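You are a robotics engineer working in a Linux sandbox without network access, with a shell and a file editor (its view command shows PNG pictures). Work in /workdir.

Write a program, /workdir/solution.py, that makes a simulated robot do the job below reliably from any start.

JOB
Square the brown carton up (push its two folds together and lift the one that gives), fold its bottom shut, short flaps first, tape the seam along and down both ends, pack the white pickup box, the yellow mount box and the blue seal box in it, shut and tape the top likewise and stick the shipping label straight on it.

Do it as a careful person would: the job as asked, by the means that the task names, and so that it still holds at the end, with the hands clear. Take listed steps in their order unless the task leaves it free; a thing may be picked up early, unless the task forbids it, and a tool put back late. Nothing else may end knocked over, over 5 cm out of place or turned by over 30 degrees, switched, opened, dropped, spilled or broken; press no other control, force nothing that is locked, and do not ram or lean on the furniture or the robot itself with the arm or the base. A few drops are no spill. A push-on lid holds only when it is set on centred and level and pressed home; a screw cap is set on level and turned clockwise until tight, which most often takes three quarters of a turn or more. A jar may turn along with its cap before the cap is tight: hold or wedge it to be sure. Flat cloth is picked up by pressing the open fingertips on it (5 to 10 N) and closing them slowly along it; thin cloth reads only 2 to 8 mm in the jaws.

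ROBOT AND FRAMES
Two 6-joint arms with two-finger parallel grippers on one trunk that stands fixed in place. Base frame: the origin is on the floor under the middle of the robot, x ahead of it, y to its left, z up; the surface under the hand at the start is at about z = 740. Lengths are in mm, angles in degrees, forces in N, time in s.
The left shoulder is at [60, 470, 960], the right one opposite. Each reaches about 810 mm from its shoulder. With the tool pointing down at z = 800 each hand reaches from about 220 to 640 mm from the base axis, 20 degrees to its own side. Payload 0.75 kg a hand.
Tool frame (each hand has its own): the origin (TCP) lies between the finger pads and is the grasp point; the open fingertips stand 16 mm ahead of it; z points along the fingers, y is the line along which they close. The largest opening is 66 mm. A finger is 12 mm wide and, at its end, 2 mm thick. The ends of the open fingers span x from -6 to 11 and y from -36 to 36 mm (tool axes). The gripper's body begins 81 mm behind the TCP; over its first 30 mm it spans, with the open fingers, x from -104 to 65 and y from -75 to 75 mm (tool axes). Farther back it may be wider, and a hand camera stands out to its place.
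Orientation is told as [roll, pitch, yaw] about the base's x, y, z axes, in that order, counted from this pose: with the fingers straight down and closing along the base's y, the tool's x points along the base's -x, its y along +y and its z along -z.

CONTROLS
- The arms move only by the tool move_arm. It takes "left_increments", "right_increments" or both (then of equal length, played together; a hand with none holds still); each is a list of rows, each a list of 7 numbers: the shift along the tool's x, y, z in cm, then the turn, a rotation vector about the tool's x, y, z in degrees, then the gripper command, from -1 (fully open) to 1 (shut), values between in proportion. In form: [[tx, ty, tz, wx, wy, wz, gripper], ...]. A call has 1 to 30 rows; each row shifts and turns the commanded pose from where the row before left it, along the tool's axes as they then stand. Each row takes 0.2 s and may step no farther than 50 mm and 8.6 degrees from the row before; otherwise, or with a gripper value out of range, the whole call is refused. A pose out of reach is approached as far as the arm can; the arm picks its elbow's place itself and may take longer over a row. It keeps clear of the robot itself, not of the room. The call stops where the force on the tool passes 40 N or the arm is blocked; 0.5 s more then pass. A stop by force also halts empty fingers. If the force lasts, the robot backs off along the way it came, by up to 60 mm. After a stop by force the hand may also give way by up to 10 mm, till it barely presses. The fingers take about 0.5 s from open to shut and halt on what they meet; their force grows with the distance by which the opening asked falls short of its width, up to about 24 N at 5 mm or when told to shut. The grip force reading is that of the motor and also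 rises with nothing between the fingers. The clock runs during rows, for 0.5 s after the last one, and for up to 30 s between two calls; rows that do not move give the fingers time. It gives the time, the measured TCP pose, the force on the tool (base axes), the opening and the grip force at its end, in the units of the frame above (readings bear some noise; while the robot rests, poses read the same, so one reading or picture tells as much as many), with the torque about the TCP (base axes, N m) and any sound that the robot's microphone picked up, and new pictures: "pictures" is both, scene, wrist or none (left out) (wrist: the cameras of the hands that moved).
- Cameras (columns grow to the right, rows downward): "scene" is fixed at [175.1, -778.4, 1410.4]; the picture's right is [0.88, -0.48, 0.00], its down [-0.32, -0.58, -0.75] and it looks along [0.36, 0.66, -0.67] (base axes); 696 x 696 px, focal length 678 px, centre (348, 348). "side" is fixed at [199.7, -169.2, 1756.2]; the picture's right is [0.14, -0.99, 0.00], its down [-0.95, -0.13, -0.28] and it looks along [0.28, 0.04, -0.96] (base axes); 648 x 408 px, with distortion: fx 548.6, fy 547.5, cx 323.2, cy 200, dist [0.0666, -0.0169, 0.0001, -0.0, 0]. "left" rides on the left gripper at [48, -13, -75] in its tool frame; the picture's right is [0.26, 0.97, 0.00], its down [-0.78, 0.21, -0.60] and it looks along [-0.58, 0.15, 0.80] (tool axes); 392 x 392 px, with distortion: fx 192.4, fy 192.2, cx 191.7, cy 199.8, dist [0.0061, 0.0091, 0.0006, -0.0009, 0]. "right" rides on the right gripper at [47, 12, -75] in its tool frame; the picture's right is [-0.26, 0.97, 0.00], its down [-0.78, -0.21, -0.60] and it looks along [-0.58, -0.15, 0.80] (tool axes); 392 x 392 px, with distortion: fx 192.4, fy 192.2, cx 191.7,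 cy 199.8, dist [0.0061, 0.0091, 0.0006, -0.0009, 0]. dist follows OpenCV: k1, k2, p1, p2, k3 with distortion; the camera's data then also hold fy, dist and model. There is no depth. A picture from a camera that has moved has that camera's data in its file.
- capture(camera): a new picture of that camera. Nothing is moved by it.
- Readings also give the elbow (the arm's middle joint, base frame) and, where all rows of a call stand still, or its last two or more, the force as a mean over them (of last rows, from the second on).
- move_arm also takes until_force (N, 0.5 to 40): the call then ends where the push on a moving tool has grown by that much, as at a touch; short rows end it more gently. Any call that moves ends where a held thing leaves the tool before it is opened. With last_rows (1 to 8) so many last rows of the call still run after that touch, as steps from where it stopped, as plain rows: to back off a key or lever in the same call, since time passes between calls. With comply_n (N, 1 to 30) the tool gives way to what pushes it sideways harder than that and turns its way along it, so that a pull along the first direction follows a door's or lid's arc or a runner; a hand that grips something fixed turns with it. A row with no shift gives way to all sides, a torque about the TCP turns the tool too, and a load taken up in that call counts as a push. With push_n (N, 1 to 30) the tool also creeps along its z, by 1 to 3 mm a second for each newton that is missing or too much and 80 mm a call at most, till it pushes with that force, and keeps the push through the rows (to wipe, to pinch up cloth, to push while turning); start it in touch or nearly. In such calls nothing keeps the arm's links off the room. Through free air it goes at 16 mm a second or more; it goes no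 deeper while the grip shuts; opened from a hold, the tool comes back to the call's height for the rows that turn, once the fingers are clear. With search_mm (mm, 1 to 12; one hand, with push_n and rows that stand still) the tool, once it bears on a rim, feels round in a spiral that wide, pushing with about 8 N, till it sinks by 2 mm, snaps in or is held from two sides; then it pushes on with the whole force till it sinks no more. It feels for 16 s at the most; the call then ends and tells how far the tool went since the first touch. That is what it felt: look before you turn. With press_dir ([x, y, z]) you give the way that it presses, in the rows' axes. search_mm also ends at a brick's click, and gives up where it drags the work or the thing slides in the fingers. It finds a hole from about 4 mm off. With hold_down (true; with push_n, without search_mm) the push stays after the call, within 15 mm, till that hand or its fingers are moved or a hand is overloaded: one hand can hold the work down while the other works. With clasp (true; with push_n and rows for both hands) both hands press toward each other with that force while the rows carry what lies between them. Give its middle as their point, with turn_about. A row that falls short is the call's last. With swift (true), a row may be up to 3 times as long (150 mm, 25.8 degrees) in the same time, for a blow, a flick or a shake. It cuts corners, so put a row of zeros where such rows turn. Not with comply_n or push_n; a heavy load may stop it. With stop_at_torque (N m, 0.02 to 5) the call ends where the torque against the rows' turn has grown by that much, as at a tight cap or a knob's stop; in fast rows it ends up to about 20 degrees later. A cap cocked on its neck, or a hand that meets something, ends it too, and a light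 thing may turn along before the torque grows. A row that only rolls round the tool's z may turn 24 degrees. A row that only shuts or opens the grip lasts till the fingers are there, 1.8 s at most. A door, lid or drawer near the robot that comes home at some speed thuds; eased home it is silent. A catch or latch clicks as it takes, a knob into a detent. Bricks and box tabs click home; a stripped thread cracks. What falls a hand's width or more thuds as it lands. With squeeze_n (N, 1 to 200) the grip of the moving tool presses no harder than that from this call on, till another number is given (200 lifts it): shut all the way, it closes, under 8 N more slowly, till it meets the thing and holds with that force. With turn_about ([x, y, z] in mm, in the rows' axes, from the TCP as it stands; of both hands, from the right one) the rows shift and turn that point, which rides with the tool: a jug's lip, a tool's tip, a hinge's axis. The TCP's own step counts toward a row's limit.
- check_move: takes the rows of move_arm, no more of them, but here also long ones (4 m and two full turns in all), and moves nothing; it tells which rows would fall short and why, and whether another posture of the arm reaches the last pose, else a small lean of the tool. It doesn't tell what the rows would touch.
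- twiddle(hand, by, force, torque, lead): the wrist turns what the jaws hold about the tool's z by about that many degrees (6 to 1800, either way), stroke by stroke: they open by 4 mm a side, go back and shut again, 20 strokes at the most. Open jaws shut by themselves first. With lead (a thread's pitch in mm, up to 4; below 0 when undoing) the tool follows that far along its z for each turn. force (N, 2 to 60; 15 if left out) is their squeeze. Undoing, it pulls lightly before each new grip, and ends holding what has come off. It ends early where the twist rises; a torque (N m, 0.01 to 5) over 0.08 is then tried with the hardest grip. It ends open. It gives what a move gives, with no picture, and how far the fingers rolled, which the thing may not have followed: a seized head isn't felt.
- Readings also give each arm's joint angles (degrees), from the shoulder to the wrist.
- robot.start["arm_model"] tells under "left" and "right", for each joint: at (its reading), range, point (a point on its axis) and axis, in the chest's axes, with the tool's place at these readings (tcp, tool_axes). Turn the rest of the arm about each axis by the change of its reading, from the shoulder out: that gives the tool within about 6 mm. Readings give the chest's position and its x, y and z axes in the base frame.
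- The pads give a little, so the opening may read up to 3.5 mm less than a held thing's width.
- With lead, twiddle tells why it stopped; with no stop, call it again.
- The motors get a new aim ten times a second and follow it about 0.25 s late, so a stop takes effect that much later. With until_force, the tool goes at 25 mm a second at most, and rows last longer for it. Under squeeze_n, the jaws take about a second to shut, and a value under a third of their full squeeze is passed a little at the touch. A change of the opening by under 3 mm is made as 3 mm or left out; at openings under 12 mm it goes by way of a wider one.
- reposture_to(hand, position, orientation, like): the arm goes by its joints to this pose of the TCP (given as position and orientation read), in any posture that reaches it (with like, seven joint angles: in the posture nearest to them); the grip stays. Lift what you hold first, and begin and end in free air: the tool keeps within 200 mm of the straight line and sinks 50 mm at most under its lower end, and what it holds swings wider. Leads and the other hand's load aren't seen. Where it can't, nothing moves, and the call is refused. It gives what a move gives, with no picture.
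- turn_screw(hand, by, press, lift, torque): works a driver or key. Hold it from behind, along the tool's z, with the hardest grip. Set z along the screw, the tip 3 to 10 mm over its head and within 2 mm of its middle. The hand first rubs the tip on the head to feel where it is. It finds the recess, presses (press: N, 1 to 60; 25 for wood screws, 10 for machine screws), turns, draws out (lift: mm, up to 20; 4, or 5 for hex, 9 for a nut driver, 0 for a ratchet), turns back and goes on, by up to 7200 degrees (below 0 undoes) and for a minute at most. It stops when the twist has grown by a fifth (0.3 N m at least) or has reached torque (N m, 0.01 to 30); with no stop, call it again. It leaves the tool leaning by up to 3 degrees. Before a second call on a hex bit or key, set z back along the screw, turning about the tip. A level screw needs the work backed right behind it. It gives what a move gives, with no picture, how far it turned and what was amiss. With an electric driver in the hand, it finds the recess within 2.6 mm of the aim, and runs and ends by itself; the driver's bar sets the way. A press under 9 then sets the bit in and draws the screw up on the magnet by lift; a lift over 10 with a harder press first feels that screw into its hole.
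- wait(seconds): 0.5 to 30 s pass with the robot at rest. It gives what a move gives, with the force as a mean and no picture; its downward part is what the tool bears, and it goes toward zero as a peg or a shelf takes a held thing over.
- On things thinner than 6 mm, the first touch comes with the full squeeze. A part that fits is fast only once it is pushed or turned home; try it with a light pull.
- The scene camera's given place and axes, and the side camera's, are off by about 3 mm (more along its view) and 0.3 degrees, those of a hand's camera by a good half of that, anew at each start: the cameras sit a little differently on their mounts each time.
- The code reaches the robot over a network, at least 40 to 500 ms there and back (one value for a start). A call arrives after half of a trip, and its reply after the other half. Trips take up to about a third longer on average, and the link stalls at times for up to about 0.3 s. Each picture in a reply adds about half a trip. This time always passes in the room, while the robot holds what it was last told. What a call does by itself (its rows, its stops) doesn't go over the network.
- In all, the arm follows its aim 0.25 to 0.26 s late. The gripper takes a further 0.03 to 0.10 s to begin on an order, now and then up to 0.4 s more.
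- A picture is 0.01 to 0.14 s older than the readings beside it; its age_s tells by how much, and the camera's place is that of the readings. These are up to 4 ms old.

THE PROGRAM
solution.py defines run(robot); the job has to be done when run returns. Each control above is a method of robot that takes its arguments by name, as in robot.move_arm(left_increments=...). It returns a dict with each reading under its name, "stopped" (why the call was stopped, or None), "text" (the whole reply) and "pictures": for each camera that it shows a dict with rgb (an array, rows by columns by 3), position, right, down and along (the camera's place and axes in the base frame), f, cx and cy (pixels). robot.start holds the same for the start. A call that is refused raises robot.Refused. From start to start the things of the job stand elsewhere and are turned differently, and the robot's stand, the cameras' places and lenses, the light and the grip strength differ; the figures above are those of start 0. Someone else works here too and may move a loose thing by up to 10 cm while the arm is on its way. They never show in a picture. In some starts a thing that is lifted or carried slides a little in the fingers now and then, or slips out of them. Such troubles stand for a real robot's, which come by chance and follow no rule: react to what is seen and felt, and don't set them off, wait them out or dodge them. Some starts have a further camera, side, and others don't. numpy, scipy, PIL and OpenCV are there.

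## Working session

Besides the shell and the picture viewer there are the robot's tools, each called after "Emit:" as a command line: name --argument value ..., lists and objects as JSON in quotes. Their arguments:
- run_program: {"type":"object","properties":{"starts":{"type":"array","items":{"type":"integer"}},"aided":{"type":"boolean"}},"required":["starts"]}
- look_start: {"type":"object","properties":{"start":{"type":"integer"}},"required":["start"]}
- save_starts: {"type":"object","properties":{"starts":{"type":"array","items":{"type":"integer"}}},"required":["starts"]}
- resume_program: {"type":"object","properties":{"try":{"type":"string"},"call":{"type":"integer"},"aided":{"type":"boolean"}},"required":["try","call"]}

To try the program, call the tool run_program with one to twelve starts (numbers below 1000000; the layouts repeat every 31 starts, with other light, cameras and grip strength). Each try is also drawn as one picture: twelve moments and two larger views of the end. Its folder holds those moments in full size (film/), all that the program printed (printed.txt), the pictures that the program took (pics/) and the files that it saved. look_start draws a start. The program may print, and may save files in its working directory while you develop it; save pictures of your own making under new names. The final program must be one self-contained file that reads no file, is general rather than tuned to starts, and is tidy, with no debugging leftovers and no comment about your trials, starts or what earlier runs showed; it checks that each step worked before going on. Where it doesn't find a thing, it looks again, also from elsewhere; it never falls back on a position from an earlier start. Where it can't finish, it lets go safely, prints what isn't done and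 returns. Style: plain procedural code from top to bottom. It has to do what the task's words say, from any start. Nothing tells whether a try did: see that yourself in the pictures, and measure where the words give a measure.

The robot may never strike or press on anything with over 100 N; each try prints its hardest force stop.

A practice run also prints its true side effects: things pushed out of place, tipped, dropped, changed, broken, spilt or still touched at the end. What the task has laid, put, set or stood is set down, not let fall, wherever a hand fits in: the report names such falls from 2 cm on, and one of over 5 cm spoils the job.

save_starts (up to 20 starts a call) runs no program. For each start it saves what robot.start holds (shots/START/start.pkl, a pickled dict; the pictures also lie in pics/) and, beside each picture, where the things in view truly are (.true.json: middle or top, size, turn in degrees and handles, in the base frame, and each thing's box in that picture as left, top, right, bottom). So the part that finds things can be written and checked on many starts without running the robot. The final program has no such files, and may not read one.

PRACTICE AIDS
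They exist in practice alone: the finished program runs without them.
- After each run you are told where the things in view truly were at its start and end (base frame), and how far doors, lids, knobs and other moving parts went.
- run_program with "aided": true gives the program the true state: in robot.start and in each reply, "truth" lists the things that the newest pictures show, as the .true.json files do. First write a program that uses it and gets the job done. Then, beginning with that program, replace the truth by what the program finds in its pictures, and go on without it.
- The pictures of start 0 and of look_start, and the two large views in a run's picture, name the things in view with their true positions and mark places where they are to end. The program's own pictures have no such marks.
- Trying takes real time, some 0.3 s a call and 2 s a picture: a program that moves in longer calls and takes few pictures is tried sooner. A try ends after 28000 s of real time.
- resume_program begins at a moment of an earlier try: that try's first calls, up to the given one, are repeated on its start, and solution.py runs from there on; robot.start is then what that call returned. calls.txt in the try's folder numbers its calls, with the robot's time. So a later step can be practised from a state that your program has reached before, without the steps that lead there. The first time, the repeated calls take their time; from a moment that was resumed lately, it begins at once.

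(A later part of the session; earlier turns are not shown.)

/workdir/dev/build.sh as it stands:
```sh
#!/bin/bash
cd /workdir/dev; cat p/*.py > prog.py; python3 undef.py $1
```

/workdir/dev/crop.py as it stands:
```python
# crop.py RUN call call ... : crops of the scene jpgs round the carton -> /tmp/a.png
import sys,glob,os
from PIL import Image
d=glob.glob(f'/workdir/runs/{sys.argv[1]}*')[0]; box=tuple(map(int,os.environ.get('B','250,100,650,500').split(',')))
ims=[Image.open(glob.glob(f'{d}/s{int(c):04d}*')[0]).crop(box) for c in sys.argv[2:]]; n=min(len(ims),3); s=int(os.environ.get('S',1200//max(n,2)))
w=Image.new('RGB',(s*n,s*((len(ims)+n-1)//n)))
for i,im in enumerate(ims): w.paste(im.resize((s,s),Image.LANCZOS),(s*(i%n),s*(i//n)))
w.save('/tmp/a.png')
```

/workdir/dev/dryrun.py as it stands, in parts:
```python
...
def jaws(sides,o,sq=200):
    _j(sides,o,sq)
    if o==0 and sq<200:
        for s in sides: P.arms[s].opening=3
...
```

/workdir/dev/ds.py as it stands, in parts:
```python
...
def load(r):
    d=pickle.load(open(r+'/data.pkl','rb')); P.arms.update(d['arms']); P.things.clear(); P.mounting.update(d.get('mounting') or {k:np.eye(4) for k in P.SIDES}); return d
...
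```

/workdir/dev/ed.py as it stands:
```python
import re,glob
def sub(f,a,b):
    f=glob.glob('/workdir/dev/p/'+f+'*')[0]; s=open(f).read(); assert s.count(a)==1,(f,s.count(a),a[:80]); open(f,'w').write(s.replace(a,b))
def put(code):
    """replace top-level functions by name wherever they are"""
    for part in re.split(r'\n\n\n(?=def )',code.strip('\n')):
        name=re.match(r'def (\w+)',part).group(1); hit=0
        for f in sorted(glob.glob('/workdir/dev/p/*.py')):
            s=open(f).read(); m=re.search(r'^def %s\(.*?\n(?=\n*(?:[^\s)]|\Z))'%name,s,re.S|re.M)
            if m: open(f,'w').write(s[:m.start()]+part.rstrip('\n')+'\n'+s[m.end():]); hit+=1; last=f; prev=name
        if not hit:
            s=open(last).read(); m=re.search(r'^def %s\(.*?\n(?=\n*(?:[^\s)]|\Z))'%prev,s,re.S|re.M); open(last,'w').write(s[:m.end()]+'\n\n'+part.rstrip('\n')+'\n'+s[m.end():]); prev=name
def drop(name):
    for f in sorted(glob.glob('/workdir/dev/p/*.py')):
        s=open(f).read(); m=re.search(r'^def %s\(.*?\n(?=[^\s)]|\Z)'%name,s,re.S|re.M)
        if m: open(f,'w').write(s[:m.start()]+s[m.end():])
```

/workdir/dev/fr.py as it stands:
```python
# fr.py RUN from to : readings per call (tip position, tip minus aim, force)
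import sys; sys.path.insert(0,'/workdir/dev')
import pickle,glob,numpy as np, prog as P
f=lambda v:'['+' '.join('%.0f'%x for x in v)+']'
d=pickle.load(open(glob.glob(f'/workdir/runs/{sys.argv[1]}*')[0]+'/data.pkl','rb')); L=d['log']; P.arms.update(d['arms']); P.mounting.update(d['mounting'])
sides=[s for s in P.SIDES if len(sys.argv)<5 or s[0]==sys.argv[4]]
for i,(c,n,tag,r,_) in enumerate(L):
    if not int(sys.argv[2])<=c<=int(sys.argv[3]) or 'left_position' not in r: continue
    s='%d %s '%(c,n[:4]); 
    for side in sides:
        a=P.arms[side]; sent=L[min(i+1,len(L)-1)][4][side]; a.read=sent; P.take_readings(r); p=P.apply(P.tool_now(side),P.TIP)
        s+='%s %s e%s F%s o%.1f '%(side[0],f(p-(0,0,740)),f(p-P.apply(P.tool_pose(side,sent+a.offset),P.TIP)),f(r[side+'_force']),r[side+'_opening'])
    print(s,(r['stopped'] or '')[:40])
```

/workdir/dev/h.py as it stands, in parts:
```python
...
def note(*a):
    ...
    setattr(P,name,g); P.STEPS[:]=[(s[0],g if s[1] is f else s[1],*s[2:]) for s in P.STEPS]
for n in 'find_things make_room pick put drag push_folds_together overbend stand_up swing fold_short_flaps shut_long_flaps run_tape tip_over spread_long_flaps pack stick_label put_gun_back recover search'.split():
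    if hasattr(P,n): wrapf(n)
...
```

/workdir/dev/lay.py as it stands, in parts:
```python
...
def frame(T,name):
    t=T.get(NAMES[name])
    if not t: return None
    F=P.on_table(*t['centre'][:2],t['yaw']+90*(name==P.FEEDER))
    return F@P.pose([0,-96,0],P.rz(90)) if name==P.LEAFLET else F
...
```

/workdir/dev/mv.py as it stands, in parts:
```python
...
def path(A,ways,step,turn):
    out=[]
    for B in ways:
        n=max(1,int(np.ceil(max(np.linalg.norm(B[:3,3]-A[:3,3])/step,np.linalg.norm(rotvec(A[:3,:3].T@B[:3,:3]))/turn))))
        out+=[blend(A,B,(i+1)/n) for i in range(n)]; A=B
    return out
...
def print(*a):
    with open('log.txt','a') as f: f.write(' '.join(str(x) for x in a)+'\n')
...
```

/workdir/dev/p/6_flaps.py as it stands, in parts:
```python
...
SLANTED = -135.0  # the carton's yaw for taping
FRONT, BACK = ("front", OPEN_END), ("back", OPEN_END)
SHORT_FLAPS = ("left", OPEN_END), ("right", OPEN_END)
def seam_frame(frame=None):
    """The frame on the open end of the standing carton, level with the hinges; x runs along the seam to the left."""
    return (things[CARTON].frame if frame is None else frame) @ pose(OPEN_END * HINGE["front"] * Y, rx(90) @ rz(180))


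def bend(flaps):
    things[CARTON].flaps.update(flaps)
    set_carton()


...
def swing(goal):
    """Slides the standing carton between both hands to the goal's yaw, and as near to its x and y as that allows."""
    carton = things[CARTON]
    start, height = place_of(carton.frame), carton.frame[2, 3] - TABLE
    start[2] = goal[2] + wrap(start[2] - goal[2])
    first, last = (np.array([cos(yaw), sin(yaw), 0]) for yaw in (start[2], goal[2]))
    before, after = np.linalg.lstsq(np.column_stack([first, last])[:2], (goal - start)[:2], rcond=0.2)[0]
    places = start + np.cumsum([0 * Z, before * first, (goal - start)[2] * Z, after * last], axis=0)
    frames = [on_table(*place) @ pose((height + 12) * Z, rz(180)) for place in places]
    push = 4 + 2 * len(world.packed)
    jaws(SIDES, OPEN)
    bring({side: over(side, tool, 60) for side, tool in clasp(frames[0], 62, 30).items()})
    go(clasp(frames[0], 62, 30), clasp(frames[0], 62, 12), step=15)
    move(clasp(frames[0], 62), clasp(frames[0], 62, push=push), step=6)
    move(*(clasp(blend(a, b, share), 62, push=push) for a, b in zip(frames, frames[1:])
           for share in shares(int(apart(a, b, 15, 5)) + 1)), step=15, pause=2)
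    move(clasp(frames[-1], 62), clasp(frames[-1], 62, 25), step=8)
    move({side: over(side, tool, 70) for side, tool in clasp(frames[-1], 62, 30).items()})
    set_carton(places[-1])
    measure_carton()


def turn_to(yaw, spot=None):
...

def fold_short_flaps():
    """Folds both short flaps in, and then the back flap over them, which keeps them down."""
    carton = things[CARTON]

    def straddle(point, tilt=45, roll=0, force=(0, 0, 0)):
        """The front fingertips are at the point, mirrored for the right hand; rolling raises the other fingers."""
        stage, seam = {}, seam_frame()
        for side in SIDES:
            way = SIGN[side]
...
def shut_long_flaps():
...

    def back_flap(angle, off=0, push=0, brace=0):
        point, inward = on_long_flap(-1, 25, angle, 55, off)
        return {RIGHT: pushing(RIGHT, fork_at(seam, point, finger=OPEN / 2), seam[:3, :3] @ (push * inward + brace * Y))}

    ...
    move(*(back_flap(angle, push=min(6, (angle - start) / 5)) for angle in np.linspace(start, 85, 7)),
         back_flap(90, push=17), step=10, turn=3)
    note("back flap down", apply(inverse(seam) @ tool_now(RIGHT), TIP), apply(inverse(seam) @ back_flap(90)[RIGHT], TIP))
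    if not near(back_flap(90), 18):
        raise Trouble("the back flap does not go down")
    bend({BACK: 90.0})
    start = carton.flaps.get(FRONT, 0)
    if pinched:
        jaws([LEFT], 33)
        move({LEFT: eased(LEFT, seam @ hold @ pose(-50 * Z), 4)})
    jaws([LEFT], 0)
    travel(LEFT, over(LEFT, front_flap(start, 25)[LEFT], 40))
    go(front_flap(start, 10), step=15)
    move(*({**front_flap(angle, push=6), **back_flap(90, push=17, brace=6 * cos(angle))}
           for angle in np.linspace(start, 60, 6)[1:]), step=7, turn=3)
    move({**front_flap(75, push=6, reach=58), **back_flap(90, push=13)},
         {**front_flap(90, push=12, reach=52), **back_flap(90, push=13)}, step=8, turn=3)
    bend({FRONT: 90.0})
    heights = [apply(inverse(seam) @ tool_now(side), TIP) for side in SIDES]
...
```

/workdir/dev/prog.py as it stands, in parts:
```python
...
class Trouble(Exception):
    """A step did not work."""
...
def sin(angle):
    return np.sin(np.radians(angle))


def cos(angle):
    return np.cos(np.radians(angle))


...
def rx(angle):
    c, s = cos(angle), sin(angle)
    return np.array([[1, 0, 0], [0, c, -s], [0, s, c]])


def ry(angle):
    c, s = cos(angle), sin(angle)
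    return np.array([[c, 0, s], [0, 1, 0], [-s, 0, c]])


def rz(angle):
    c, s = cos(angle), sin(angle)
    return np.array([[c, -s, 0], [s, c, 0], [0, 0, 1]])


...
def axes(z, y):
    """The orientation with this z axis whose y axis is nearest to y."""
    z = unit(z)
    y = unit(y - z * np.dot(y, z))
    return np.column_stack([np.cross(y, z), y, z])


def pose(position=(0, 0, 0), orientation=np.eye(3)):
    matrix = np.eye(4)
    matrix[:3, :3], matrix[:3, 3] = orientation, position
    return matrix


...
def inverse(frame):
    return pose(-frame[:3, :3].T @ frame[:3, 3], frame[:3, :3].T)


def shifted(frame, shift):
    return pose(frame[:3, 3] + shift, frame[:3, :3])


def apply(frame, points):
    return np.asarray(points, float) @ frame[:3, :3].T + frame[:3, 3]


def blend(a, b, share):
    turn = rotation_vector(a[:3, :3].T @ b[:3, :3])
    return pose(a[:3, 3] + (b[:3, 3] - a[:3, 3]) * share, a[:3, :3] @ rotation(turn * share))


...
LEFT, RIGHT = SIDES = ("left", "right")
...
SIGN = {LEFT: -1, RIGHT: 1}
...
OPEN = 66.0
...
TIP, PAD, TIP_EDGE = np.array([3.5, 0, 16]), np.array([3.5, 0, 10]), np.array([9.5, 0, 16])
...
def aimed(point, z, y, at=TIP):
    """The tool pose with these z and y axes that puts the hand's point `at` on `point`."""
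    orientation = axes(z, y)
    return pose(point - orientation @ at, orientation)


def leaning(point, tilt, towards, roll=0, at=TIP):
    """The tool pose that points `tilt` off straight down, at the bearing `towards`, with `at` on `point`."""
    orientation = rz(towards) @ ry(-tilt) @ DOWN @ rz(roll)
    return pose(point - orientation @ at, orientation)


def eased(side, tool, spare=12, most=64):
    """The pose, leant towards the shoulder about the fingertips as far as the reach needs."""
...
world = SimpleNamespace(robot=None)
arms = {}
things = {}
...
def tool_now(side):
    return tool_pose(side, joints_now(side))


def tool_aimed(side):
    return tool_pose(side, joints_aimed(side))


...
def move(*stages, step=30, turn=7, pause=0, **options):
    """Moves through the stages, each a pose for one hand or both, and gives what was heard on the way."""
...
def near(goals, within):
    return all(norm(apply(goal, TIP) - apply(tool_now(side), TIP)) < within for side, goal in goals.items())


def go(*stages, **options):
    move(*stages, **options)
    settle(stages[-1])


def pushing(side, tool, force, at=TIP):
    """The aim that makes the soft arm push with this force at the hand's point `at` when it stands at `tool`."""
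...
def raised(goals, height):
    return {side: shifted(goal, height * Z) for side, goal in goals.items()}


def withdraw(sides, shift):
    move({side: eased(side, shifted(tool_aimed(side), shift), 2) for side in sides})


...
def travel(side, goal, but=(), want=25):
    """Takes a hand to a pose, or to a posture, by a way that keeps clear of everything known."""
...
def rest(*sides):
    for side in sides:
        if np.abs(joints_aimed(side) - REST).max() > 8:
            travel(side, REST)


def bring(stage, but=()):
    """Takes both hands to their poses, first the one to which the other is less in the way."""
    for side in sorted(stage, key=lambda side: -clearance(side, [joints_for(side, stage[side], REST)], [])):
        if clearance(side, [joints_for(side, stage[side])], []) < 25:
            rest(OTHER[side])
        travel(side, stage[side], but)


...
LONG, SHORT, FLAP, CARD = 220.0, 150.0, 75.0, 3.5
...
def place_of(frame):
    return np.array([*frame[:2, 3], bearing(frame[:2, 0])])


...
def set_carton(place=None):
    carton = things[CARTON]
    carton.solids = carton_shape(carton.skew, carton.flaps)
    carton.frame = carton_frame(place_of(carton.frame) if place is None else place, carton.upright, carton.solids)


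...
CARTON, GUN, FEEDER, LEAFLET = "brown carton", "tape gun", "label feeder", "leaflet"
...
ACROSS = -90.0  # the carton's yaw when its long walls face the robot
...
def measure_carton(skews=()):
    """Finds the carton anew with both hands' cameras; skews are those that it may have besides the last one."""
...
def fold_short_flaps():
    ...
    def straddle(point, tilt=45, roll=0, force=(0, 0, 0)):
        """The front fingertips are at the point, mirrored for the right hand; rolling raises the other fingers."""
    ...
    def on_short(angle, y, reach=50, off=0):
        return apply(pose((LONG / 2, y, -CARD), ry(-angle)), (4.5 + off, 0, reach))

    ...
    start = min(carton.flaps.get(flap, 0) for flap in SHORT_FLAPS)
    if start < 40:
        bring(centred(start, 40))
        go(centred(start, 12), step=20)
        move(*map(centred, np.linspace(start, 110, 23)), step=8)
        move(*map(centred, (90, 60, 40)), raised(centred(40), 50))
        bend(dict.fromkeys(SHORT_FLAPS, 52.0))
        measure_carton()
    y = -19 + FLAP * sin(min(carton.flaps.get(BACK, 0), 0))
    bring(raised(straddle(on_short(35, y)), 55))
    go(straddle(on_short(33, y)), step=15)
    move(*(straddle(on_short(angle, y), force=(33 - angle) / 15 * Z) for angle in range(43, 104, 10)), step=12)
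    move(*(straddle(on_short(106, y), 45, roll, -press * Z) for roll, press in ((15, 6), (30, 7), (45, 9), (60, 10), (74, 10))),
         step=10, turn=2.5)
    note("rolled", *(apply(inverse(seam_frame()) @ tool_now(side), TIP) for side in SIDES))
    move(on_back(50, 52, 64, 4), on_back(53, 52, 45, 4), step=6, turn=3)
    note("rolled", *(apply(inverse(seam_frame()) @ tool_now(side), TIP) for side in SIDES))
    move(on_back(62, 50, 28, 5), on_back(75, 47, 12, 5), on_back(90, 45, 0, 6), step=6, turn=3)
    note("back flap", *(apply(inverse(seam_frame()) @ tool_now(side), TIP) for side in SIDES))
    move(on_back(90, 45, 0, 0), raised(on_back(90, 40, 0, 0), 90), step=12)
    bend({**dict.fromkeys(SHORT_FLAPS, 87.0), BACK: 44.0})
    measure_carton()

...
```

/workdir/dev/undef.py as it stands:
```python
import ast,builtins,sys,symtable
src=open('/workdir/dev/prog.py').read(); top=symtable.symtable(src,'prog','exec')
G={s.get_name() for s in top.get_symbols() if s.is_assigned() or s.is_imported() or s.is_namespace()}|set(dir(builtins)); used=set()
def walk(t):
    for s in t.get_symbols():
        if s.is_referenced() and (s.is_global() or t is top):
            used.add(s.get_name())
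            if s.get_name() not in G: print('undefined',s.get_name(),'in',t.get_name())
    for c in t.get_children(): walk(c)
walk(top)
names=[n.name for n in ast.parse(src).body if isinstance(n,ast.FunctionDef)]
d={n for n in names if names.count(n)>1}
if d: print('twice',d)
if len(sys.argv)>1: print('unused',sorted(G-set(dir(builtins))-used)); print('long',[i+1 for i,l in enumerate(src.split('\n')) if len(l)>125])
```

Emit:
resume_program --try "075_start10" --call 278 --aided true

```text
start 10: the program ran to its end; ended at 525 s after 30 calls; force stops 0; side effects: pack carton left bottom is still touched; pack carton right bottom is still touched; pack carton back bottom is still touched; picture: runs/077_start10/film.png
truly, at the start (base frame, mm): white pickup box middle [309.0, -508.0, 757.0], turned -71.0 degrees; brown carton inside top [344.0, -109.0, 818.0], turned -87.0 degrees; yellow mount box middle [366.0, 218.0, 760.0], turned 34.0 degrees; blue seal box middle [341.0, 96.0, 755.0], turned -35.0 degrees; shipping label middle [568.0, -398.0, 815.0], turned -95.0 degrees; brown carton left bottom flap middle [302.0, -76.0, 748.0], turned to 0.0 degrees (shut 90.0, open 0.0); brown carton left wall middle [387.0, -72.0, 748.0], turned to 2.0 degrees (shut 90.0, open 0.0); brown carton front bottom flap middle [300.0, -111.0, 742.0], turned to 0.0 degrees (shut 90.0, open 0.0); brown carton left top flap middle [471.0, -67.0, 748.0], turned to 0.0 degrees (shut 90.0, open 0.0); brown carton front top flap middle [477.0, -102.0, 742.0], turned to 0.0 degrees (shut 90.0, open 0.0); brown carton back wall middle [396.0, -256.0, 751.0], turned to 178.0 degrees (shut 90.0, open 0.0); brown carton back bottom flap middle [307.0,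 -261.0, 751.0], turned to 0.0 degrees (shut 90.0, open 0.0); brown carton back top flap middle [484.0, -252.0, 751.0], turned to 0.0 degrees (shut 90.0, open 0.0); label feeder middle [594.0, -400.0, 777.0], turned -95.0 degrees; red tape gun middle [549.0, 230.0, 769.0], turned -78.0 degrees
truly, at the end (base frame, mm): brown carton middle [312.0, 4.0, 866.0], turned -90.0 degrees; white pickup box middle [309.0, -508.0, 757.0], turned -71.0 degrees; brown carton inside top [389.0, 4.0, 911.0], turned -90.0 degrees; yellow mount box middle [368.0, 339.0, 760.0], turned 34.0 degrees; blue seal box middle [287.0, 398.0, 755.0], turned -34.0 degrees; shipping label middle [568.0, -398.0, 815.0], turned -95.0 degrees; brown carton right bottom flap middle [390.0, -73.0, 903.0], turned to 105.9 degrees (shut 90.0, open 0.0); brown carton left bottom flap middle [388.0, 77.0, 902.0], turned to 107.1 degrees (shut 90.0, open 0.0); brown carton back bottom flap middle [465.0, 0.0, 955.0], turned to 1.3 degrees (shut 90.0, open 0.0); brown carton right wall middle [389.0, -110.0, 866.0], turned to 88.2 degrees (shut 90.0, open 0.0); brown carton left wall middle [389.0, 114.0, 866.0], turned to 88.2 degrees (shut 90.0, open 0.0); brown carton back wall middle [466.0, 0.0, 866.0], turned to 91.8 degrees (shut 90.0, open 0.0); brown carton front bottom flap middle [312.0, 4.0, 955.0], turned to 0.1 degrees (shut 90.0, open 0.0); brown carton left top flap middle [389.0, 114.0, 782.0], turned to 0.0 degrees (shut 90.0, open 0.0); brown carton right top flap middle [389.0, -110.0, 782.0], turned to -0.0 degrees (shut 90.0, open 0.0); brown carton back top flap middle [465.0, 0.0, 778.0], turned to 1.4 degrees (shut 90.0, open 0.0)
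truly, parts that move: brown carton left bottom flap turns from 90 (shut) to 0 (open) degrees: 0 at the start, -0.1 to 107.6 on the way, 107.1 at the end; brown carton left wall turns from 90 (shut) to 0 (open) degrees: 2 at the start, 2 to 90.3 on the way, 88.2 at the end; brown carton front bottom flap turns from 90 (shut) to 0 (open) degrees: 0 at the start, 0 to 0.1 on the way, 0.1 at the end; brown carton left top flap turns from 90 (shut) to 0 (open) degrees: 0 at the start, 0 to 0 on the way, 0 at the end; brown carton front top flap turns from 90 (shut) to 0 (open) degrees: 0 at the start, 0 to 1.4 on the way, 1.3 at the end; brown carton back wall turns from 90 (shut) to 0 (open) degrees: 178 at the start, 89.7 to 178 on the way, 91.8 at the end; brown carton back bottom flap turns from 90 (shut) to 0 (open) degrees: 0 at the start, -0.1 to 1.3 on the way, 1.3 at the end; brown carton back top flap turns from 90 (shut) to 0 (open) degrees: 0 at the start, 0 to 2.1 on the way, 1.4 at the end
```

```bash
cd /workdir; dev/l 077_start10 . 6; python3 dev/fr.py 077_start10 303 308; python3 - <<'E'
import sys; sys.path.insert(0,'/workdir/dev')
import pickle,numpy as np,prog as P
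np.set_printoptions(suppress=True,precision=1,linewidth=200)
d=pickle.load(open('runs/077_start10/data.pkl','rb'))
for c,n,t,r,s in d['log'][-4:-1]:
    print(c,r['clock'],r.get('stopped'))
    for side in P.SIDES: print(np.array(r[side+'_joint angles']), r[side+'_torque'],r[side+'_force'], s[side])
E
python3 dev/crop.py 077_start10 308
```

```text
== 077_start10
298 505 brown carton [379 5 -89 87 47 52] 0.87 390 true [380 -1 -90] z866 sk87 lB50 rB51
299 505 scene brown carton true [380 -1 -90] z866 sk87 lB50 rB51
307 525 STOP stopped in row 15 (right hand): the arm was blocked (hand on something outside); the commanded pose 
307 525 ERROR [('run', 6), ('steps', 79), ('shut_and_tape', 1663), ('fold_short_flaps', 1500), ('move', 340)] Trouble('stopped in row 15 (right hand): the arm was blocked
308 525 scene error true [389 2 -90] z866 sk88 lB107 rB106
308 525 end, real 61 s, cpu 1
303 repo l [430 89 274] e[-1 0 1] F[0 0 2] o65.9 r [433 -77 275] e[-1 -1 1] F[-8 -6 -2] o65.9  
304 move l [430 89 221] e[-1 -1 2] F[1 -1 4] o65.9 r [434 -77 223] e[1 1 4] F[1 1 5] o65.9  
305 move l [431 91 219] e[-0 -1 2] F[-1 0 3] o65.9 r [434 -78 220] e[1 1 5] F[1 1 5] o65.9  
306 move l [430 64 167] e[0 -2 7] F[2 -1 7] o65.9 r [433 -51 169] e[1 3 10] F[3 1 7] o65.9  
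307 move l [436 63 170] e[0 0 0] F[-3 2 -0] o65.9 r [441 -52 172] e[0 0 0] F[0 0 2] o65.9  stopped in row 15 (right hand): the arm 
305 519.3 None
[33.4 19.5  0.  92.3 46.2 49.5 97.2] [0.01, -0.05, 0.01] [-1.0, 0.2, 3.0] [33.3 19.5 92.3 46.3 49.7 97.4]
[32.4 21.6  0.  89.3 47.1 55.  95.3] [-0.08, -0.2, -0.12] [0.8, 0.7, 4.7] [32.5 21.5 89.3 46.4 55.  95.9]
306 521.2 None
[36.1 26.3  0.  92.4 50.8 43.7 92.9] [0.07, 0.34, -0.23] [1.5, -1.4, 7.1] [33.2 19.7 92.3 46.  49.8 97.3]
[35.4 28.   0.  89.1 50.3 48.8 92.2] [-0.04, 0.23, 0.14] [2.6, 1.3, 7.3] [32.4 21.9 89.5 46.9 55.1 95.5]
307 524.6 stopped in row 15 (right hand): the arm was blocked (hand on something outside); the commanded pose is now the measured one
[36.  26.7  0.  90.9 49.9 43.5 77.9] [-0.05, -0.01, 0.11] [-2.9, 2.5, -0.1] [36.1 26.8 92.6 50.1 43.5 92.6]
[34.8 28.5  0.  88.  50.6 48.8 77.4] [-0.04, -0.1, -0.06] [0.3, 0.2, 2.1] [35.3 28.7 89.4 49.8 49.  91.5]
```

View /tmp/a.png

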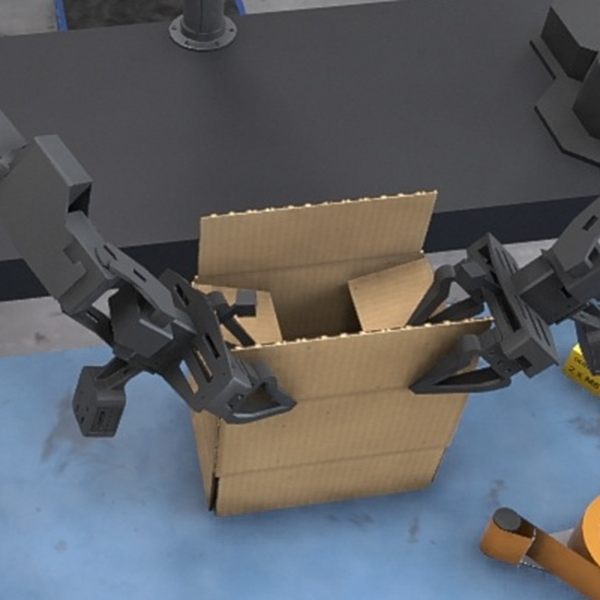

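```bash
cd /workdir/dev
cat > /tmp/e.py <<'E'
from ed import *
sub('6_','''    move(*(straddle(on_short(angle, y), force=(33 - angle) / 15 * Z) for angle in range(43, 104, 10)), step=12)
    move(*(straddle(on_short(106, y), 45, roll, -press * Z) for roll, press in ((15, 6), (30, 7), (45, 9), (60, 10), (74, 10))),
         step=10, turn=2.5)
''','''    move(*(straddle(on_short(angle, y), force=(33 - angle) / 15 * Z) for angle in np.linspace(43, 88, 5)), step=12)
    move(*(straddle(on_short(angle, y), 45, roll, -press * Z)
           for angle, roll, press in ((89, 20, 4), (92, 35, 5), (99, 50, 8), (106, 62, 10), (107, 74, 10))), step=10, turn=2.5)
''')
sub('6_','y = -19 +','y = -21 +')
E
PYTHONPATH=. python3 /tmp/e.py; ./build.sh
```

```text
(no output)
```

Emit:
resume_program --try "075_start10" --call 278 --aided true

```text
start 10: the program ran to its end; ended at 584 s after 64 calls; force stops 0; side effects: pack carton back is still touched; pack carton back bottom is still touched; pack carton front bottom is still touched; picture: runs/078_start10/film.png
truly, at the start (base frame, mm): white pickup box middle [309.0, -508.0, 757.0], turned -71.0 degrees; brown carton inside top [344.0, -109.0, 818.0], turned -87.0 degrees; yellow mount box middle [366.0, 218.0, 760.0], turned 34.0 degrees; blue seal box middle [341.0, 96.0, 755.0], turned -35.0 degrees; shipping label middle [568.0, -398.0, 815.0], turned -95.0 degrees; brown carton left bottom flap middle [302.0, -76.0, 748.0], turned to 0.0 degrees (shut 90.0, open 0.0); brown carton left wall middle [387.0, -72.0, 748.0], turned to 2.0 degrees (shut 90.0, open 0.0); brown carton front bottom flap middle [300.0, -111.0, 742.0], turned to 0.0 degrees (shut 90.0, open 0.0); brown carton left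 top flap middle [471.0, -67.0, 748.0], turned to 0.0 degrees (shut 90.0, open 0.0); brown carton front top flap middle [477.0, -102.0, 742.0], turned to 0.0 degrees (shut 90.0, open 0.0); brown carton back wall middle [396.0, -256.0, 751.0], turned to 178.0 degrees (shut 90.0, open 0.0); brown carton back bottom flap middle [307.0, -261.0, 751.0], turned to 0.0 degrees (shut 90.0, open 0.0); brown carton back top flap middle [484.0, -252.0, 751.0], turned to 0.0 degrees (shut 90.0, open 0.0); label feeder middle [594.0, -400.0, 777.0], turned -95.0 degrees; red tape gun middle [549.0, 230.0, 769.0], turned -78.0 degrees
truly, at the end (base frame, mm): brown carton middle [319.0, 59.0, 866.0], turned -130.0 degrees; white pickup box middle [309.0, -508.0, 757.0], turned -71.0 degrees; brown carton inside top [378.0, 9.0, 911.0], turned -130.0 degrees; yellow mount box middle [368.0, 339.0, 760.0], turned 34.0 degrees; blue seal box middle [287.0, 398.0, 755.0], turned -34.0 degrees; shipping label middle [568.0, -398.0, 815.0], turned -95.0 degrees; brown carton front bottom flap middle [320.0, 58.0, 955.0], turned to 1.1 degrees (shut 90.0, open 0.0); brown carton back bottom flap middle [424.0, -37.0, 953.0], turned to 17.8 degrees (shut 90.0, open 0.0); brown carton back wall middle [433.0, -45.0, 866.0], turned to 92.4 degrees (shut 90.0, open 0.0); brown carton right bottom flap middle [330.0, -51.0, 915.0], turned to 87.7 degrees (shut 90.0, open 0.0); brown carton left bottom flap middle [423.0, 65.0, 924.0], turned to 73.9 degrees (shut 90.0, open 0.0); brown carton left wall middle [448.0, 92.0, 866.0], turned to 87.6 degrees (shut 90.0, open 0.0); brown carton right wall middle [304.0, -79.0, 866.0], turned to 87.6 degrees (shut 90.0, open 0.0); brown carton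 back top flap middle [434.0, -46.0, 778.0], turned to -1.7 degrees (shut 90.0, open 0.0); brown carton left top flap middle [448.0, 92.0, 781.0], turned to 0.0 degrees (shut 90.0, open 0.0); brown carton front top flap middle [321.0, 57.0, 778.0], turned to 3.8 degrees (shut 90.0, open 0.0)
truly, parts that move: brown carton left bottom flap turns from 90 (shut) to 0 (open) degrees: 0 at the start, -0.1 to 108.2 on the way, 73.9 at the end; brown carton left wall turns from 90 (shut) to 0 (open) degrees: 2 at the start, 2 to 90.3 on the way, 87.6 at the end; brown carton front bottom flap turns from 90 (shut) to 0 (open) degrees: 0 at the start, -3.9 to 1.1 on the way, 1.1 at the end; brown carton left top flap turns from 90 (shut) to 0 (open) degrees: 0 at the start, 0 to 0 on the way, 0 at the end; brown carton front top flap turns from 90 (shut) to 0 (open) degrees: 0 at the start, 0 to 3.8 on the way, 3.8 at the end; brown carton back wall turns from 90 (shut) to 0 (open) degrees: 178 at the start, 89.7 to 178 on the way, 92.4 at the end; brown carton back bottom flap turns from 90 (shut) to 0 (open) degrees: 0 at the start, -1.4 to 43.3 on the way, 17.8 at the end; brown carton back top flap turns from 90 (shut) to 0 (open) degrees: 0 at the start, -2.2 to 2.4 on the way, -1.7 at the end
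```

```bash
cd /workdir; W=150 dev/l 078_start10 . 70
```

```text
== 078_start10
278 462 >> fold_short_flaps
297 504 brown carton [379 5 -88 87 48 51] 0.90 381 true [380 -1 -89] z866 sk87 lB50 rB50
298 504 scene brown carton true [380 -1 -89] z866 sk87 lB50 rB50
308 528 rolled [43 -34 8] [-44 -36 8]
309 528 scene rolled true [372 1 -89] z866 sk88 bB43 lB108 rB108 bT-2
310 531 rolled [40 -4 14] [-38 -3 15]
311 531 scene rolled true [337 3 -91] z866 sk87 bB19 lB94 rB94 bT-2
312 536 back flap [60 6 0] [-59 5 1]
313 536 scene back flap true [325 2 -91] z866 sk87 bB19 lB91 rB91 bT-2
324 554 brown carton [326 4 -91 89 20] 0.81 394 true [328 -0 -91] z866 sk88 bB18 lB74 rB88
325 554 scene brown carton true  sk87 lB74
325 554 >> shut_long_flaps
340 583 back flap down [57 -93 -4] [54 -35 9]
341 583 scene back flap down true [376 7 -130] z866 sk88 bB18 lB74 rB88 bT-2 fT4
341 583 ERROR [('run', 6), ('steps', 79), ('shut_and_tape', 1664), ('shut_long_flaps', 1567)] Trouble('the back flap does not go down')
342 583 scene error true [376 7 -130] z866 sk88 bB18 lB74 rB88 bT-2 fT4
342 583 end, real 147 s, cpu 2
```

```bash
cd /workdir/dev
cat > /tmp/e.py <<'E'
from ed import *
s=open('p/6_flaps.py').read(); i=s.index('def fold_short_flaps')
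s=s[:i]+'''def on_short_flap(angle, y, reach=50, off=0):
    """A point on the outside of the left short flap, in the seam's frame."""
    return apply(pose((LONG / 2, y, -CARD), ry(-angle)), (4.5 + off, 0, reach))


def on_long_flap(way, x, angle, reach, off=0):
    """A point on the outside of the front (way 1) or back flap, in the seam's frame, and the flap's inward normal."""
    flap = pose((x, way * SHORT / 2, 0), rx(way * angle))
    return apply(flap, (0, way * (4.5 + off), reach)), -way * flap[:3, 1]


def straddle(point, tilt=45, roll=0, force=(0, 0, 0), sides=SIDES):
    """Open jaws with the front fingertip at the point, mirrored for the right hand; rolling raises the other finger."""
    stage, seam = {}, seam_frame()
    for side in sides:
        way = SIGN[side]
        orientation = axes((way * sin(tilt), 0, -cos(tilt)), -way * Y) @ rz(-way * roll)
        tool = pose(point * (-way, 1, 1) - orientation @ (0, -way * (OPEN / 2 + 1), TIP[2]), orientation)
        stage[side] = pushing(side, seam @ tool, seam[:3, :3] @ force)
    return stage


def fold_short_flaps():
    """Folds both short flaps in, beyond level; they spring half way back."""
    def centred(angle, off=0):
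        return straddle(on_short_flap(angle, OPEN / 2 + 1, 58 if angle < 25 else 55, off), max(84 - angle, 45))

    start = min(things[CARTON].flaps.get(flap, 0) for flap in SHORT_FLAPS)
    if start < 40:
        jaws(SIDES, OPEN)
        bring(centred(start, 40))
        go(centred(start, 12), step=20)
        move(*map(centred, np.linspace(start, 110, 23)), step=8)
        move(*map(centred, (90, 60, 40)), raised(centred(40), 50))
        bend(dict.fromkeys(SHORT_FLAPS, 52.0))
        measure_carton()


def pinch_front_flap():
    """Takes the upright front flap with the left hand, and gives that hand's pose in the seam's frame."""
    seam, angle = seam_frame(), things[CARTON].flaps.get(FRONT, 0)
    hold = pose(SHORT / 2 * Y, rx(angle)) @ aimed(np.array([-35, CARD / 2, 55]), (-0.1, -0.1, -1), -Y, PAD)
    jaws([LEFT], 46)
    travel(LEFT, eased(LEFT, seam @ hold @ pose(-55 * Z), 4))
    go({LEFT: eased(LEFT, seam @ hold @ pose(-35 * Z), 4)})
    move({LEFT: seam @ hold}, step=12)
    jaws([LEFT], 0, 15)
    if not 0.8 < arms[LEFT].opening < 8:
        raise Trouble("the front flap is not between the fingers")
    return hold


def release_front_flap():
    jaws([LEFT], 33)
    withdraw([LEFT], -50 * tool_aimed(LEFT)[:3, 2])


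def fold_back_flap():
    """Folds the back flap over the short ones, which it then keeps down; the left hand ends on the front flap.

    The back flap jams against short flaps that stand up. So one finger of each hand keeps a short flap down,
    while the hand rolls about it and the other finger starts the back flap.
    """
    def on_back(angle, reach, roll, push):
        point, inward = on_long_flap(-1, 30 + 30 * cos(roll), angle, reach)
        point += (OPEN + 1) * np.array([0, cos(roll), -sin(roll) * sin(45)])
        return straddle(point, 45, roll, push * inward, [RIGHT])

    y = -21 + FLAP * sin(min(things[CARTON].flaps.get(BACK, 0), 0))
    jaws(SIDES, OPEN)
    bring(raised(straddle(on_short_flap(35, y)), 55))
    go(straddle(on_short_flap(33, y)), step=15)
    move(*(straddle(on_short_flap(angle, y), force=(33 - angle) / 15 * Z) for angle in np.linspace(43, 88, 5)), step=12)
    move(*(straddle(on_short_flap(angle, y), 45, roll, -press * Z)
           for angle, roll, press in ((89, 20, 4), (92, 35, 5), (99, 50, 8), (106, 62, 10), (107, 74, 10))), step=10, turn=2.5)
    note("rolled", *(apply(inverse(seam_frame()) @ tool_now(side), TIP) for side in SIDES))
    tool = straddle(on_short_flap(100, y), 45, 74)[LEFT]
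    move({LEFT: tool}, {LEFT: tool @ pose(-25 * Z)}, {LEFT: tool @ pose(-85 * Z)}, step=12)
    bend({**dict.fromkeys(SHORT_FLAPS, 87.0), BACK: 44.0})
    hold = pinch_front_flap()
    note("rolled", *(apply(inverse(seam_frame()) @ tool_now(side), TIP) for side in SIDES))
    move(on_back(47, 52, 64, 7), on_back(53, 52, 45, 8), step=6, turn=3)
    note("rolled", *(apply(inverse(seam_frame()) @ tool_now(side), TIP) for side in SIDES))
    move(on_back(62, 52, 28, 8), on_back(75, 50, 12, 8), on_back(90, 47, 0, 10), step=6, turn=3)
    note("back flap", *(apply(inverse(seam_frame()) @ tool_now(side), TIP) for side in SIDES))
    if not near(on_back(90, 47, 0, 0), 20):
        raise Trouble("the back flap does not go down")
    move(on_back(90, 47, 0, 0), raised(on_back(90, 40, 0, 0), 95), step=12)
    return hold


def turn_by_flap(hold):
    """Turns the empty carton for taping with the hand that holds its front flap."""
    start = seam_frame()
    set_carton((*world.spot, SLANTED))
    move(*({LEFT: shifted(blend(start, seam_frame(), share) @ hold, 6 * Z)} for share in np.linspace(0, 1, 10)),
         {LEFT: shifted(seam_frame() @ hold, -4 * Z)}, turn=4, step=12)
    set_carton(place_of(tool_now(LEFT) @ inverse(hold) @ pose(orientation=rz(180))))


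def fork_at(seam, point, towards=55, tilt=45, finger=0):
    return seam @ leaning(np.array(point, float), tilt, towards, at=TIP_EDGE + finger * Y)


def shut_flaps():
    """Folds the flaps, short ones first, and turns the carton for taping; the right hand stays on the long flaps."""
    carton, pinched = things[CARTON], False
    if carton.flaps.get(BACK, 0) < 32:
        turn_to(ACROSS)
        fold_short_flaps()
        hold, pinched = fold_back_flap(), not world.packed
        if pinched:
            turn_by_flap(hold)
        else:
            release_front_flap()
            measure_carton()
    if not pinched:
        turn_to(SLANTED)
        if carton.flaps.get(FRONT, 0) < 20:
            rest(RIGHT)
            pinched = pinch_front_flap() is not None
    shut_long_flaps(pinched)


def shut_long_flaps(pinched):
    carton, seam = things[CARTON], seam_frame()

'''+s[s.index('    def back_flap(angle, off=0'):]
open('p/6_flaps.py','w').write(s)
sub('6_','''        jaws([LEFT], 33)
        move({LEFT: eased(LEFT, seam @ hold @ pose(-50 * Z), 4)})
''','''        release_front_flap()
''')
sub('7_','''    carton = things[CARTON]
    if carton.flaps.get(BACK, 0) < 15:
        turn_to(ACROSS)
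        fold_short_flaps()
    shut_long_flaps()
''','''    shut_flaps()
''')
E
PYTHONPATH=. python3 /tmp/e.py; sed -i 's/fold_short_flaps shut_long_flaps/fold_short_flaps fold_back_flap shut_long_flaps/' h.py; ./build.sh; python3 dryrun.py 10 2>&1 | tail -5; cat mock.py | head -70
```

```text
10 ok sim 1358 cpu 15 227 [378.   3.] [ 392. -182.  -87.] [ 405. -105.  -90.] 0
    travel right 3 [ 16.  13. 119.  33.   0.  55.]
import sys,os,glob,json,importlib.util,pickle,numpy as np
sys.path.insert(0,'/workdir/dev')
from scipy.spatial.transform import Rotation as Rot
import prog as P, lay
class Mock:
    class Refused(Exception): pass
    def __init__(s,n):
        s.start=pickle.load(open(f'/workdir/shots/{n}/start.pkl','rb')); s.start['truth']=list(lay.truth(n).values()); s.t=0
        s.q={k:np.delete(s.start[k+'_joint angles'],2) for k in P.SIDES}; s.o={k:66. for k in P.SIDES}
        s.T={k:P.pose(s.start[k+'_position'],Rot.from_euler('xyz',s.start[k+'_orientation'],degrees=True).as_matrix()@P.DOWN) for k in P.SIDES}
        s.lens={k:P.inverse(s.T[k])@P.camera_in(s.start['pictures'][k]) for k in P.SIDES}; s.watch=None
    def rep(s):
        r={'stopped':None,'clock':s.t}
        for k in P.SIDES:
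            q=s.q[k]; r.update({k+'_position':list(s.T[k][:3,3]),k+'_orientation':list(Rot.from_matrix(s.T[k][:3,:3]@P.DOWN).as_euler('xyz',degrees=True)),k+'_joint angles':[q[0],q[1],0,*q[2:]],k+'_force':[0,0,0],k+'_opening':s.o[k]})
        return r
    def move_arm(s,**kw):
        n=max(len(kw.get(k+'_increments') or []) for k in P.SIDES)
        for i in range(n):
            for k in P.SIDES:
                for row in (kw.get(k+'_increments') or [])[i:i+1]:
                    assert np.linalg.norm(row[:3])<=5.001 and np.linalg.norm(row[3:6])<=8.6 and abs(row[6])<=1,row
                    s.T[k]=s.T[k]@P.pose(np.array(row[:3])*10,P.rotation(row[3:6])); s.q[k]=P.joints_for(k,s.T[k],s.q[k]); s.o[k]=33*(1-row[6])
            if s.watch: s.watch(s)
        s.t+=0.8+0.2*n; return s.rep()
    def capture(s,camera):
        p=dict(s.start['pictures'][camera]); C=s.T[camera]@s.lens[camera]; p.update(position=C[:3,3],right=C[:3,0],down=C[:3,1],along=C[:3,2]); return {'pictures':{camera:p}}
    def wait(s,seconds): s.t+=seconds; return s.rep()
    def reposture_to(s,**k): s.t+=0.8; return s.rep()
if __name__=='__main__':
    os.makedirs('/tmp/dry',exist_ok=True); os.chdir('/tmp/dry'); open('log.txt','w')
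    sp=importlib.util.spec_from_file_location('sol','/workdir/solution.py'); m=importlib.util.module_from_spec(sp); sp.loader.exec_module(m)
    for n in sys.argv[1:]: m.run(Mock(int(n)))
    print(open('log.txt').read()[-1500:])
```

```bash
cd /workdir/dev; cat > /tmp/e.py <<'E'
from ed import *
sub('6_','''    y = -21 + FLAP * sin(min(things[CARTON].flaps.get(BACK, 0), 0))
''','''    y, splay = -21, FLAP * sin(min(things[CARTON].flaps.get(BACK, 0), 0))
''')
sub('6_','''    bring(raised(straddle(on_short_flap(35, y)), 55))
    go(straddle(on_short_flap(33, y)), step=15)
''','''    bring(raised(straddle(on_short_flap(35, y + splay)), 55))
    go(straddle(on_short_flap(33, y + splay)), straddle(on_short_flap(33, y)), step=15)
''')
E
PYTHONPATH=. python3 /tmp/e.py; ./build.sh
```

```text
(no output)
```

Emit:
resume_program --try "075_start10" --call 278 --aided true

```text
start 10: the program ran to its end; ended at 581 s after 58 calls; force stops 0; side effects: pack carton back is still touched; pack carton front bottom is still touched; picture: runs/079_start10/film.png
truly, at the start (base frame, mm): white pickup box middle [309.0, -508.0, 757.0], turned -71.0 degrees; brown carton inside top [344.0, -109.0, 818.0], turned -87.0 degrees; yellow mount box middle [366.0, 218.0, 760.0], turned 34.0 degrees; blue seal box middle [341.0, 96.0, 755.0], turned -35.0 degrees; shipping label middle [568.0, -398.0, 815.0], turned -95.0 degrees; brown carton left bottom flap middle [302.0, -76.0, 748.0], turned to 0.0 degrees (shut 90.0, open 0.0); brown carton left wall middle [387.0, -72.0, 748.0], turned to 2.0 degrees (shut 90.0, open 0.0); brown carton front bottom flap middle [300.0, -111.0, 742.0], turned to 0.0 degrees (shut 90.0, open 0.0); brown carton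 left top flap middle [471.0, -67.0, 748.0], turned to 0.0 degrees (shut 90.0, open 0.0); brown carton front top flap middle [477.0, -102.0, 742.0], turned to 0.0 degrees (shut 90.0, open 0.0); brown carton back wall middle [396.0, -256.0, 751.0], turned to 178.0 degrees (shut 90.0, open 0.0); brown carton back bottom flap middle [307.0, -261.0, 751.0], turned to 0.0 degrees (shut 90.0, open 0.0); brown carton back top flap middle [484.0, -252.0, 751.0], turned to 0.0 degrees (shut 90.0, open 0.0); label feeder middle [594.0, -400.0, 777.0], turned -95.0 degrees; red tape gun middle [549.0, 230.0, 769.0], turned -78.0 degrees
truly, at the end (base frame, mm): brown carton middle [319.0, 58.0, 866.0], turned -130.0 degrees; white pickup box middle [309.0, -508.0, 757.0], turned -71.0 degrees; brown carton inside top [378.0, 9.0, 911.0], turned -130.0 degrees; yellow mount box middle [368.0, 339.0, 760.0], turned 34.0 degrees; blue seal box middle [287.0, 398.0, 755.0], turned -34.0 degrees; shipping label middle [568.0, -398.0, 815.0], turned -95.0 degrees; brown carton front bottom flap middle [320.0, 58.0, 955.0], turned to 1.3 degrees (shut 90.0, open 0.0); brown carton back bottom flap middle [423.0, -36.0, 953.0], turned to 20.6 degrees (shut 90.0, open 0.0); brown carton back wall middle [433.0, -44.0, 866.0], turned to 92.4 degrees (shut 90.0, open 0.0); brown carton right bottom flap middle [330.0, -51.0, 915.0], turned to 87.8 degrees (shut 90.0, open 0.0); brown carton left bottom flap middle [423.0, 65.0, 922.0], turned to 76.2 degrees (shut 90.0, open 0.0); brown carton left wall middle [448.0, 93.0, 866.0], turned to 87.6 degrees (shut 90.0, open 0.0); brown carton right wall middle [304.0, -79.0, 866.0], turned to 87.6 degrees (shut 90.0, open 0.0); brown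 carton back top flap middle [435.0, -46.0, 778.0], turned to -2.8 degrees (shut 90.0, open 0.0); brown carton left top flap middle [448.0, 93.0, 781.0], turned to 0.0 degrees (shut 90.0, open 0.0); brown carton front top flap middle [321.0, 57.0, 778.0], turned to 4.2 degrees (shut 90.0, open 0.0)
truly, parts that move: brown carton left bottom flap turns from 90 (shut) to 0 (open) degrees: 0 at the start, -0.1 to 108.1 on the way, 76.2 at the end; brown carton left wall turns from 90 (shut) to 0 (open) degrees: 2 at the start, 2 to 90.3 on the way, 87.6 at the end; brown carton front bottom flap turns from 90 (shut) to 0 (open) degrees: 0 at the start, -3.6 to 1.3 on the way, 1.3 at the end; brown carton left top flap turns from 90 (shut) to 0 (open) degrees: 0 at the start, 0 to 0 on the way, 0 at the end; brown carton front top flap turns from 90 (shut) to 0 (open) degrees: 0 at the start, 0 to 8.1 on the way, 4.2 at the end; brown carton back wall turns from 90 (shut) to 0 (open) degrees: 178 at the start, 89.7 to 178 on the way, 92.4 at the end; brown carton back bottom flap turns from 90 (shut) to 0 (open) degrees: 0 at the start, 0 to 42.7 on the way, 20.6 at the end; brown carton back top flap turns from 90 (shut) to 0 (open) degrees: 0 at the start, -2.8 to 2.7 on the way, -2.8 at the end
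```

```bash
cd /workdir; W=150 dev/l 079_start10 . 70
```

```text
== 079_start10
278 462 >> fold_short_flaps
298 505 brown carton [379 5 -90 88 47 51] 0.89 377 true [380 -1 -91] z866 sk88 lB50 rB51
299 505 scene brown carton true [380 -2 -91] z866 sk87 lB50 rB51
299 505 >> fold_back_flap
310 530 rolled [42 -35 8] [-44 -36 7]
311 530 scene rolled true [372 0 -91] z866 sk88 bB43 lB108 rB108 bT-2
319 547 rolled [-39 87 48] [-44 -36 8]
320 547 scene rolled true [369 -1 -89] z866 sk88 bB41 lB84 rB108 fT4
321 551 rolled [-42 93 48] [-31 -11 18]
322 551 scene rolled true [362 0 -86] z866 sk87 bB39 lB83 rB93 fT3
323 555 back flap [-46 100 48] [-54 -5 21]
324 555 scene back flap true [359 -16 -95] z866 sk87 bB41 lB83 rB88 fT2
326 562 >> shut_long_flaps
334 580 back flap down [58 -92 -5] [54 -35 9]
335 580 scene back flap down true [376 7 -130] z866 sk88 bB21 lB76 rB88 bT-3 fT4
335 580 ERROR [('run', 6), ('steps', 79), ('shut_and_tape', 1698), ('shut_flaps', 1584), ('shut_long_flaps', 1606)] Trouble('the back flap does not go
336 580 scene error true [376 7 -130] z866 sk88 bB21 lB76 rB88 bT-3 fT4
336 580 end, real 163 s, cpu 2
```

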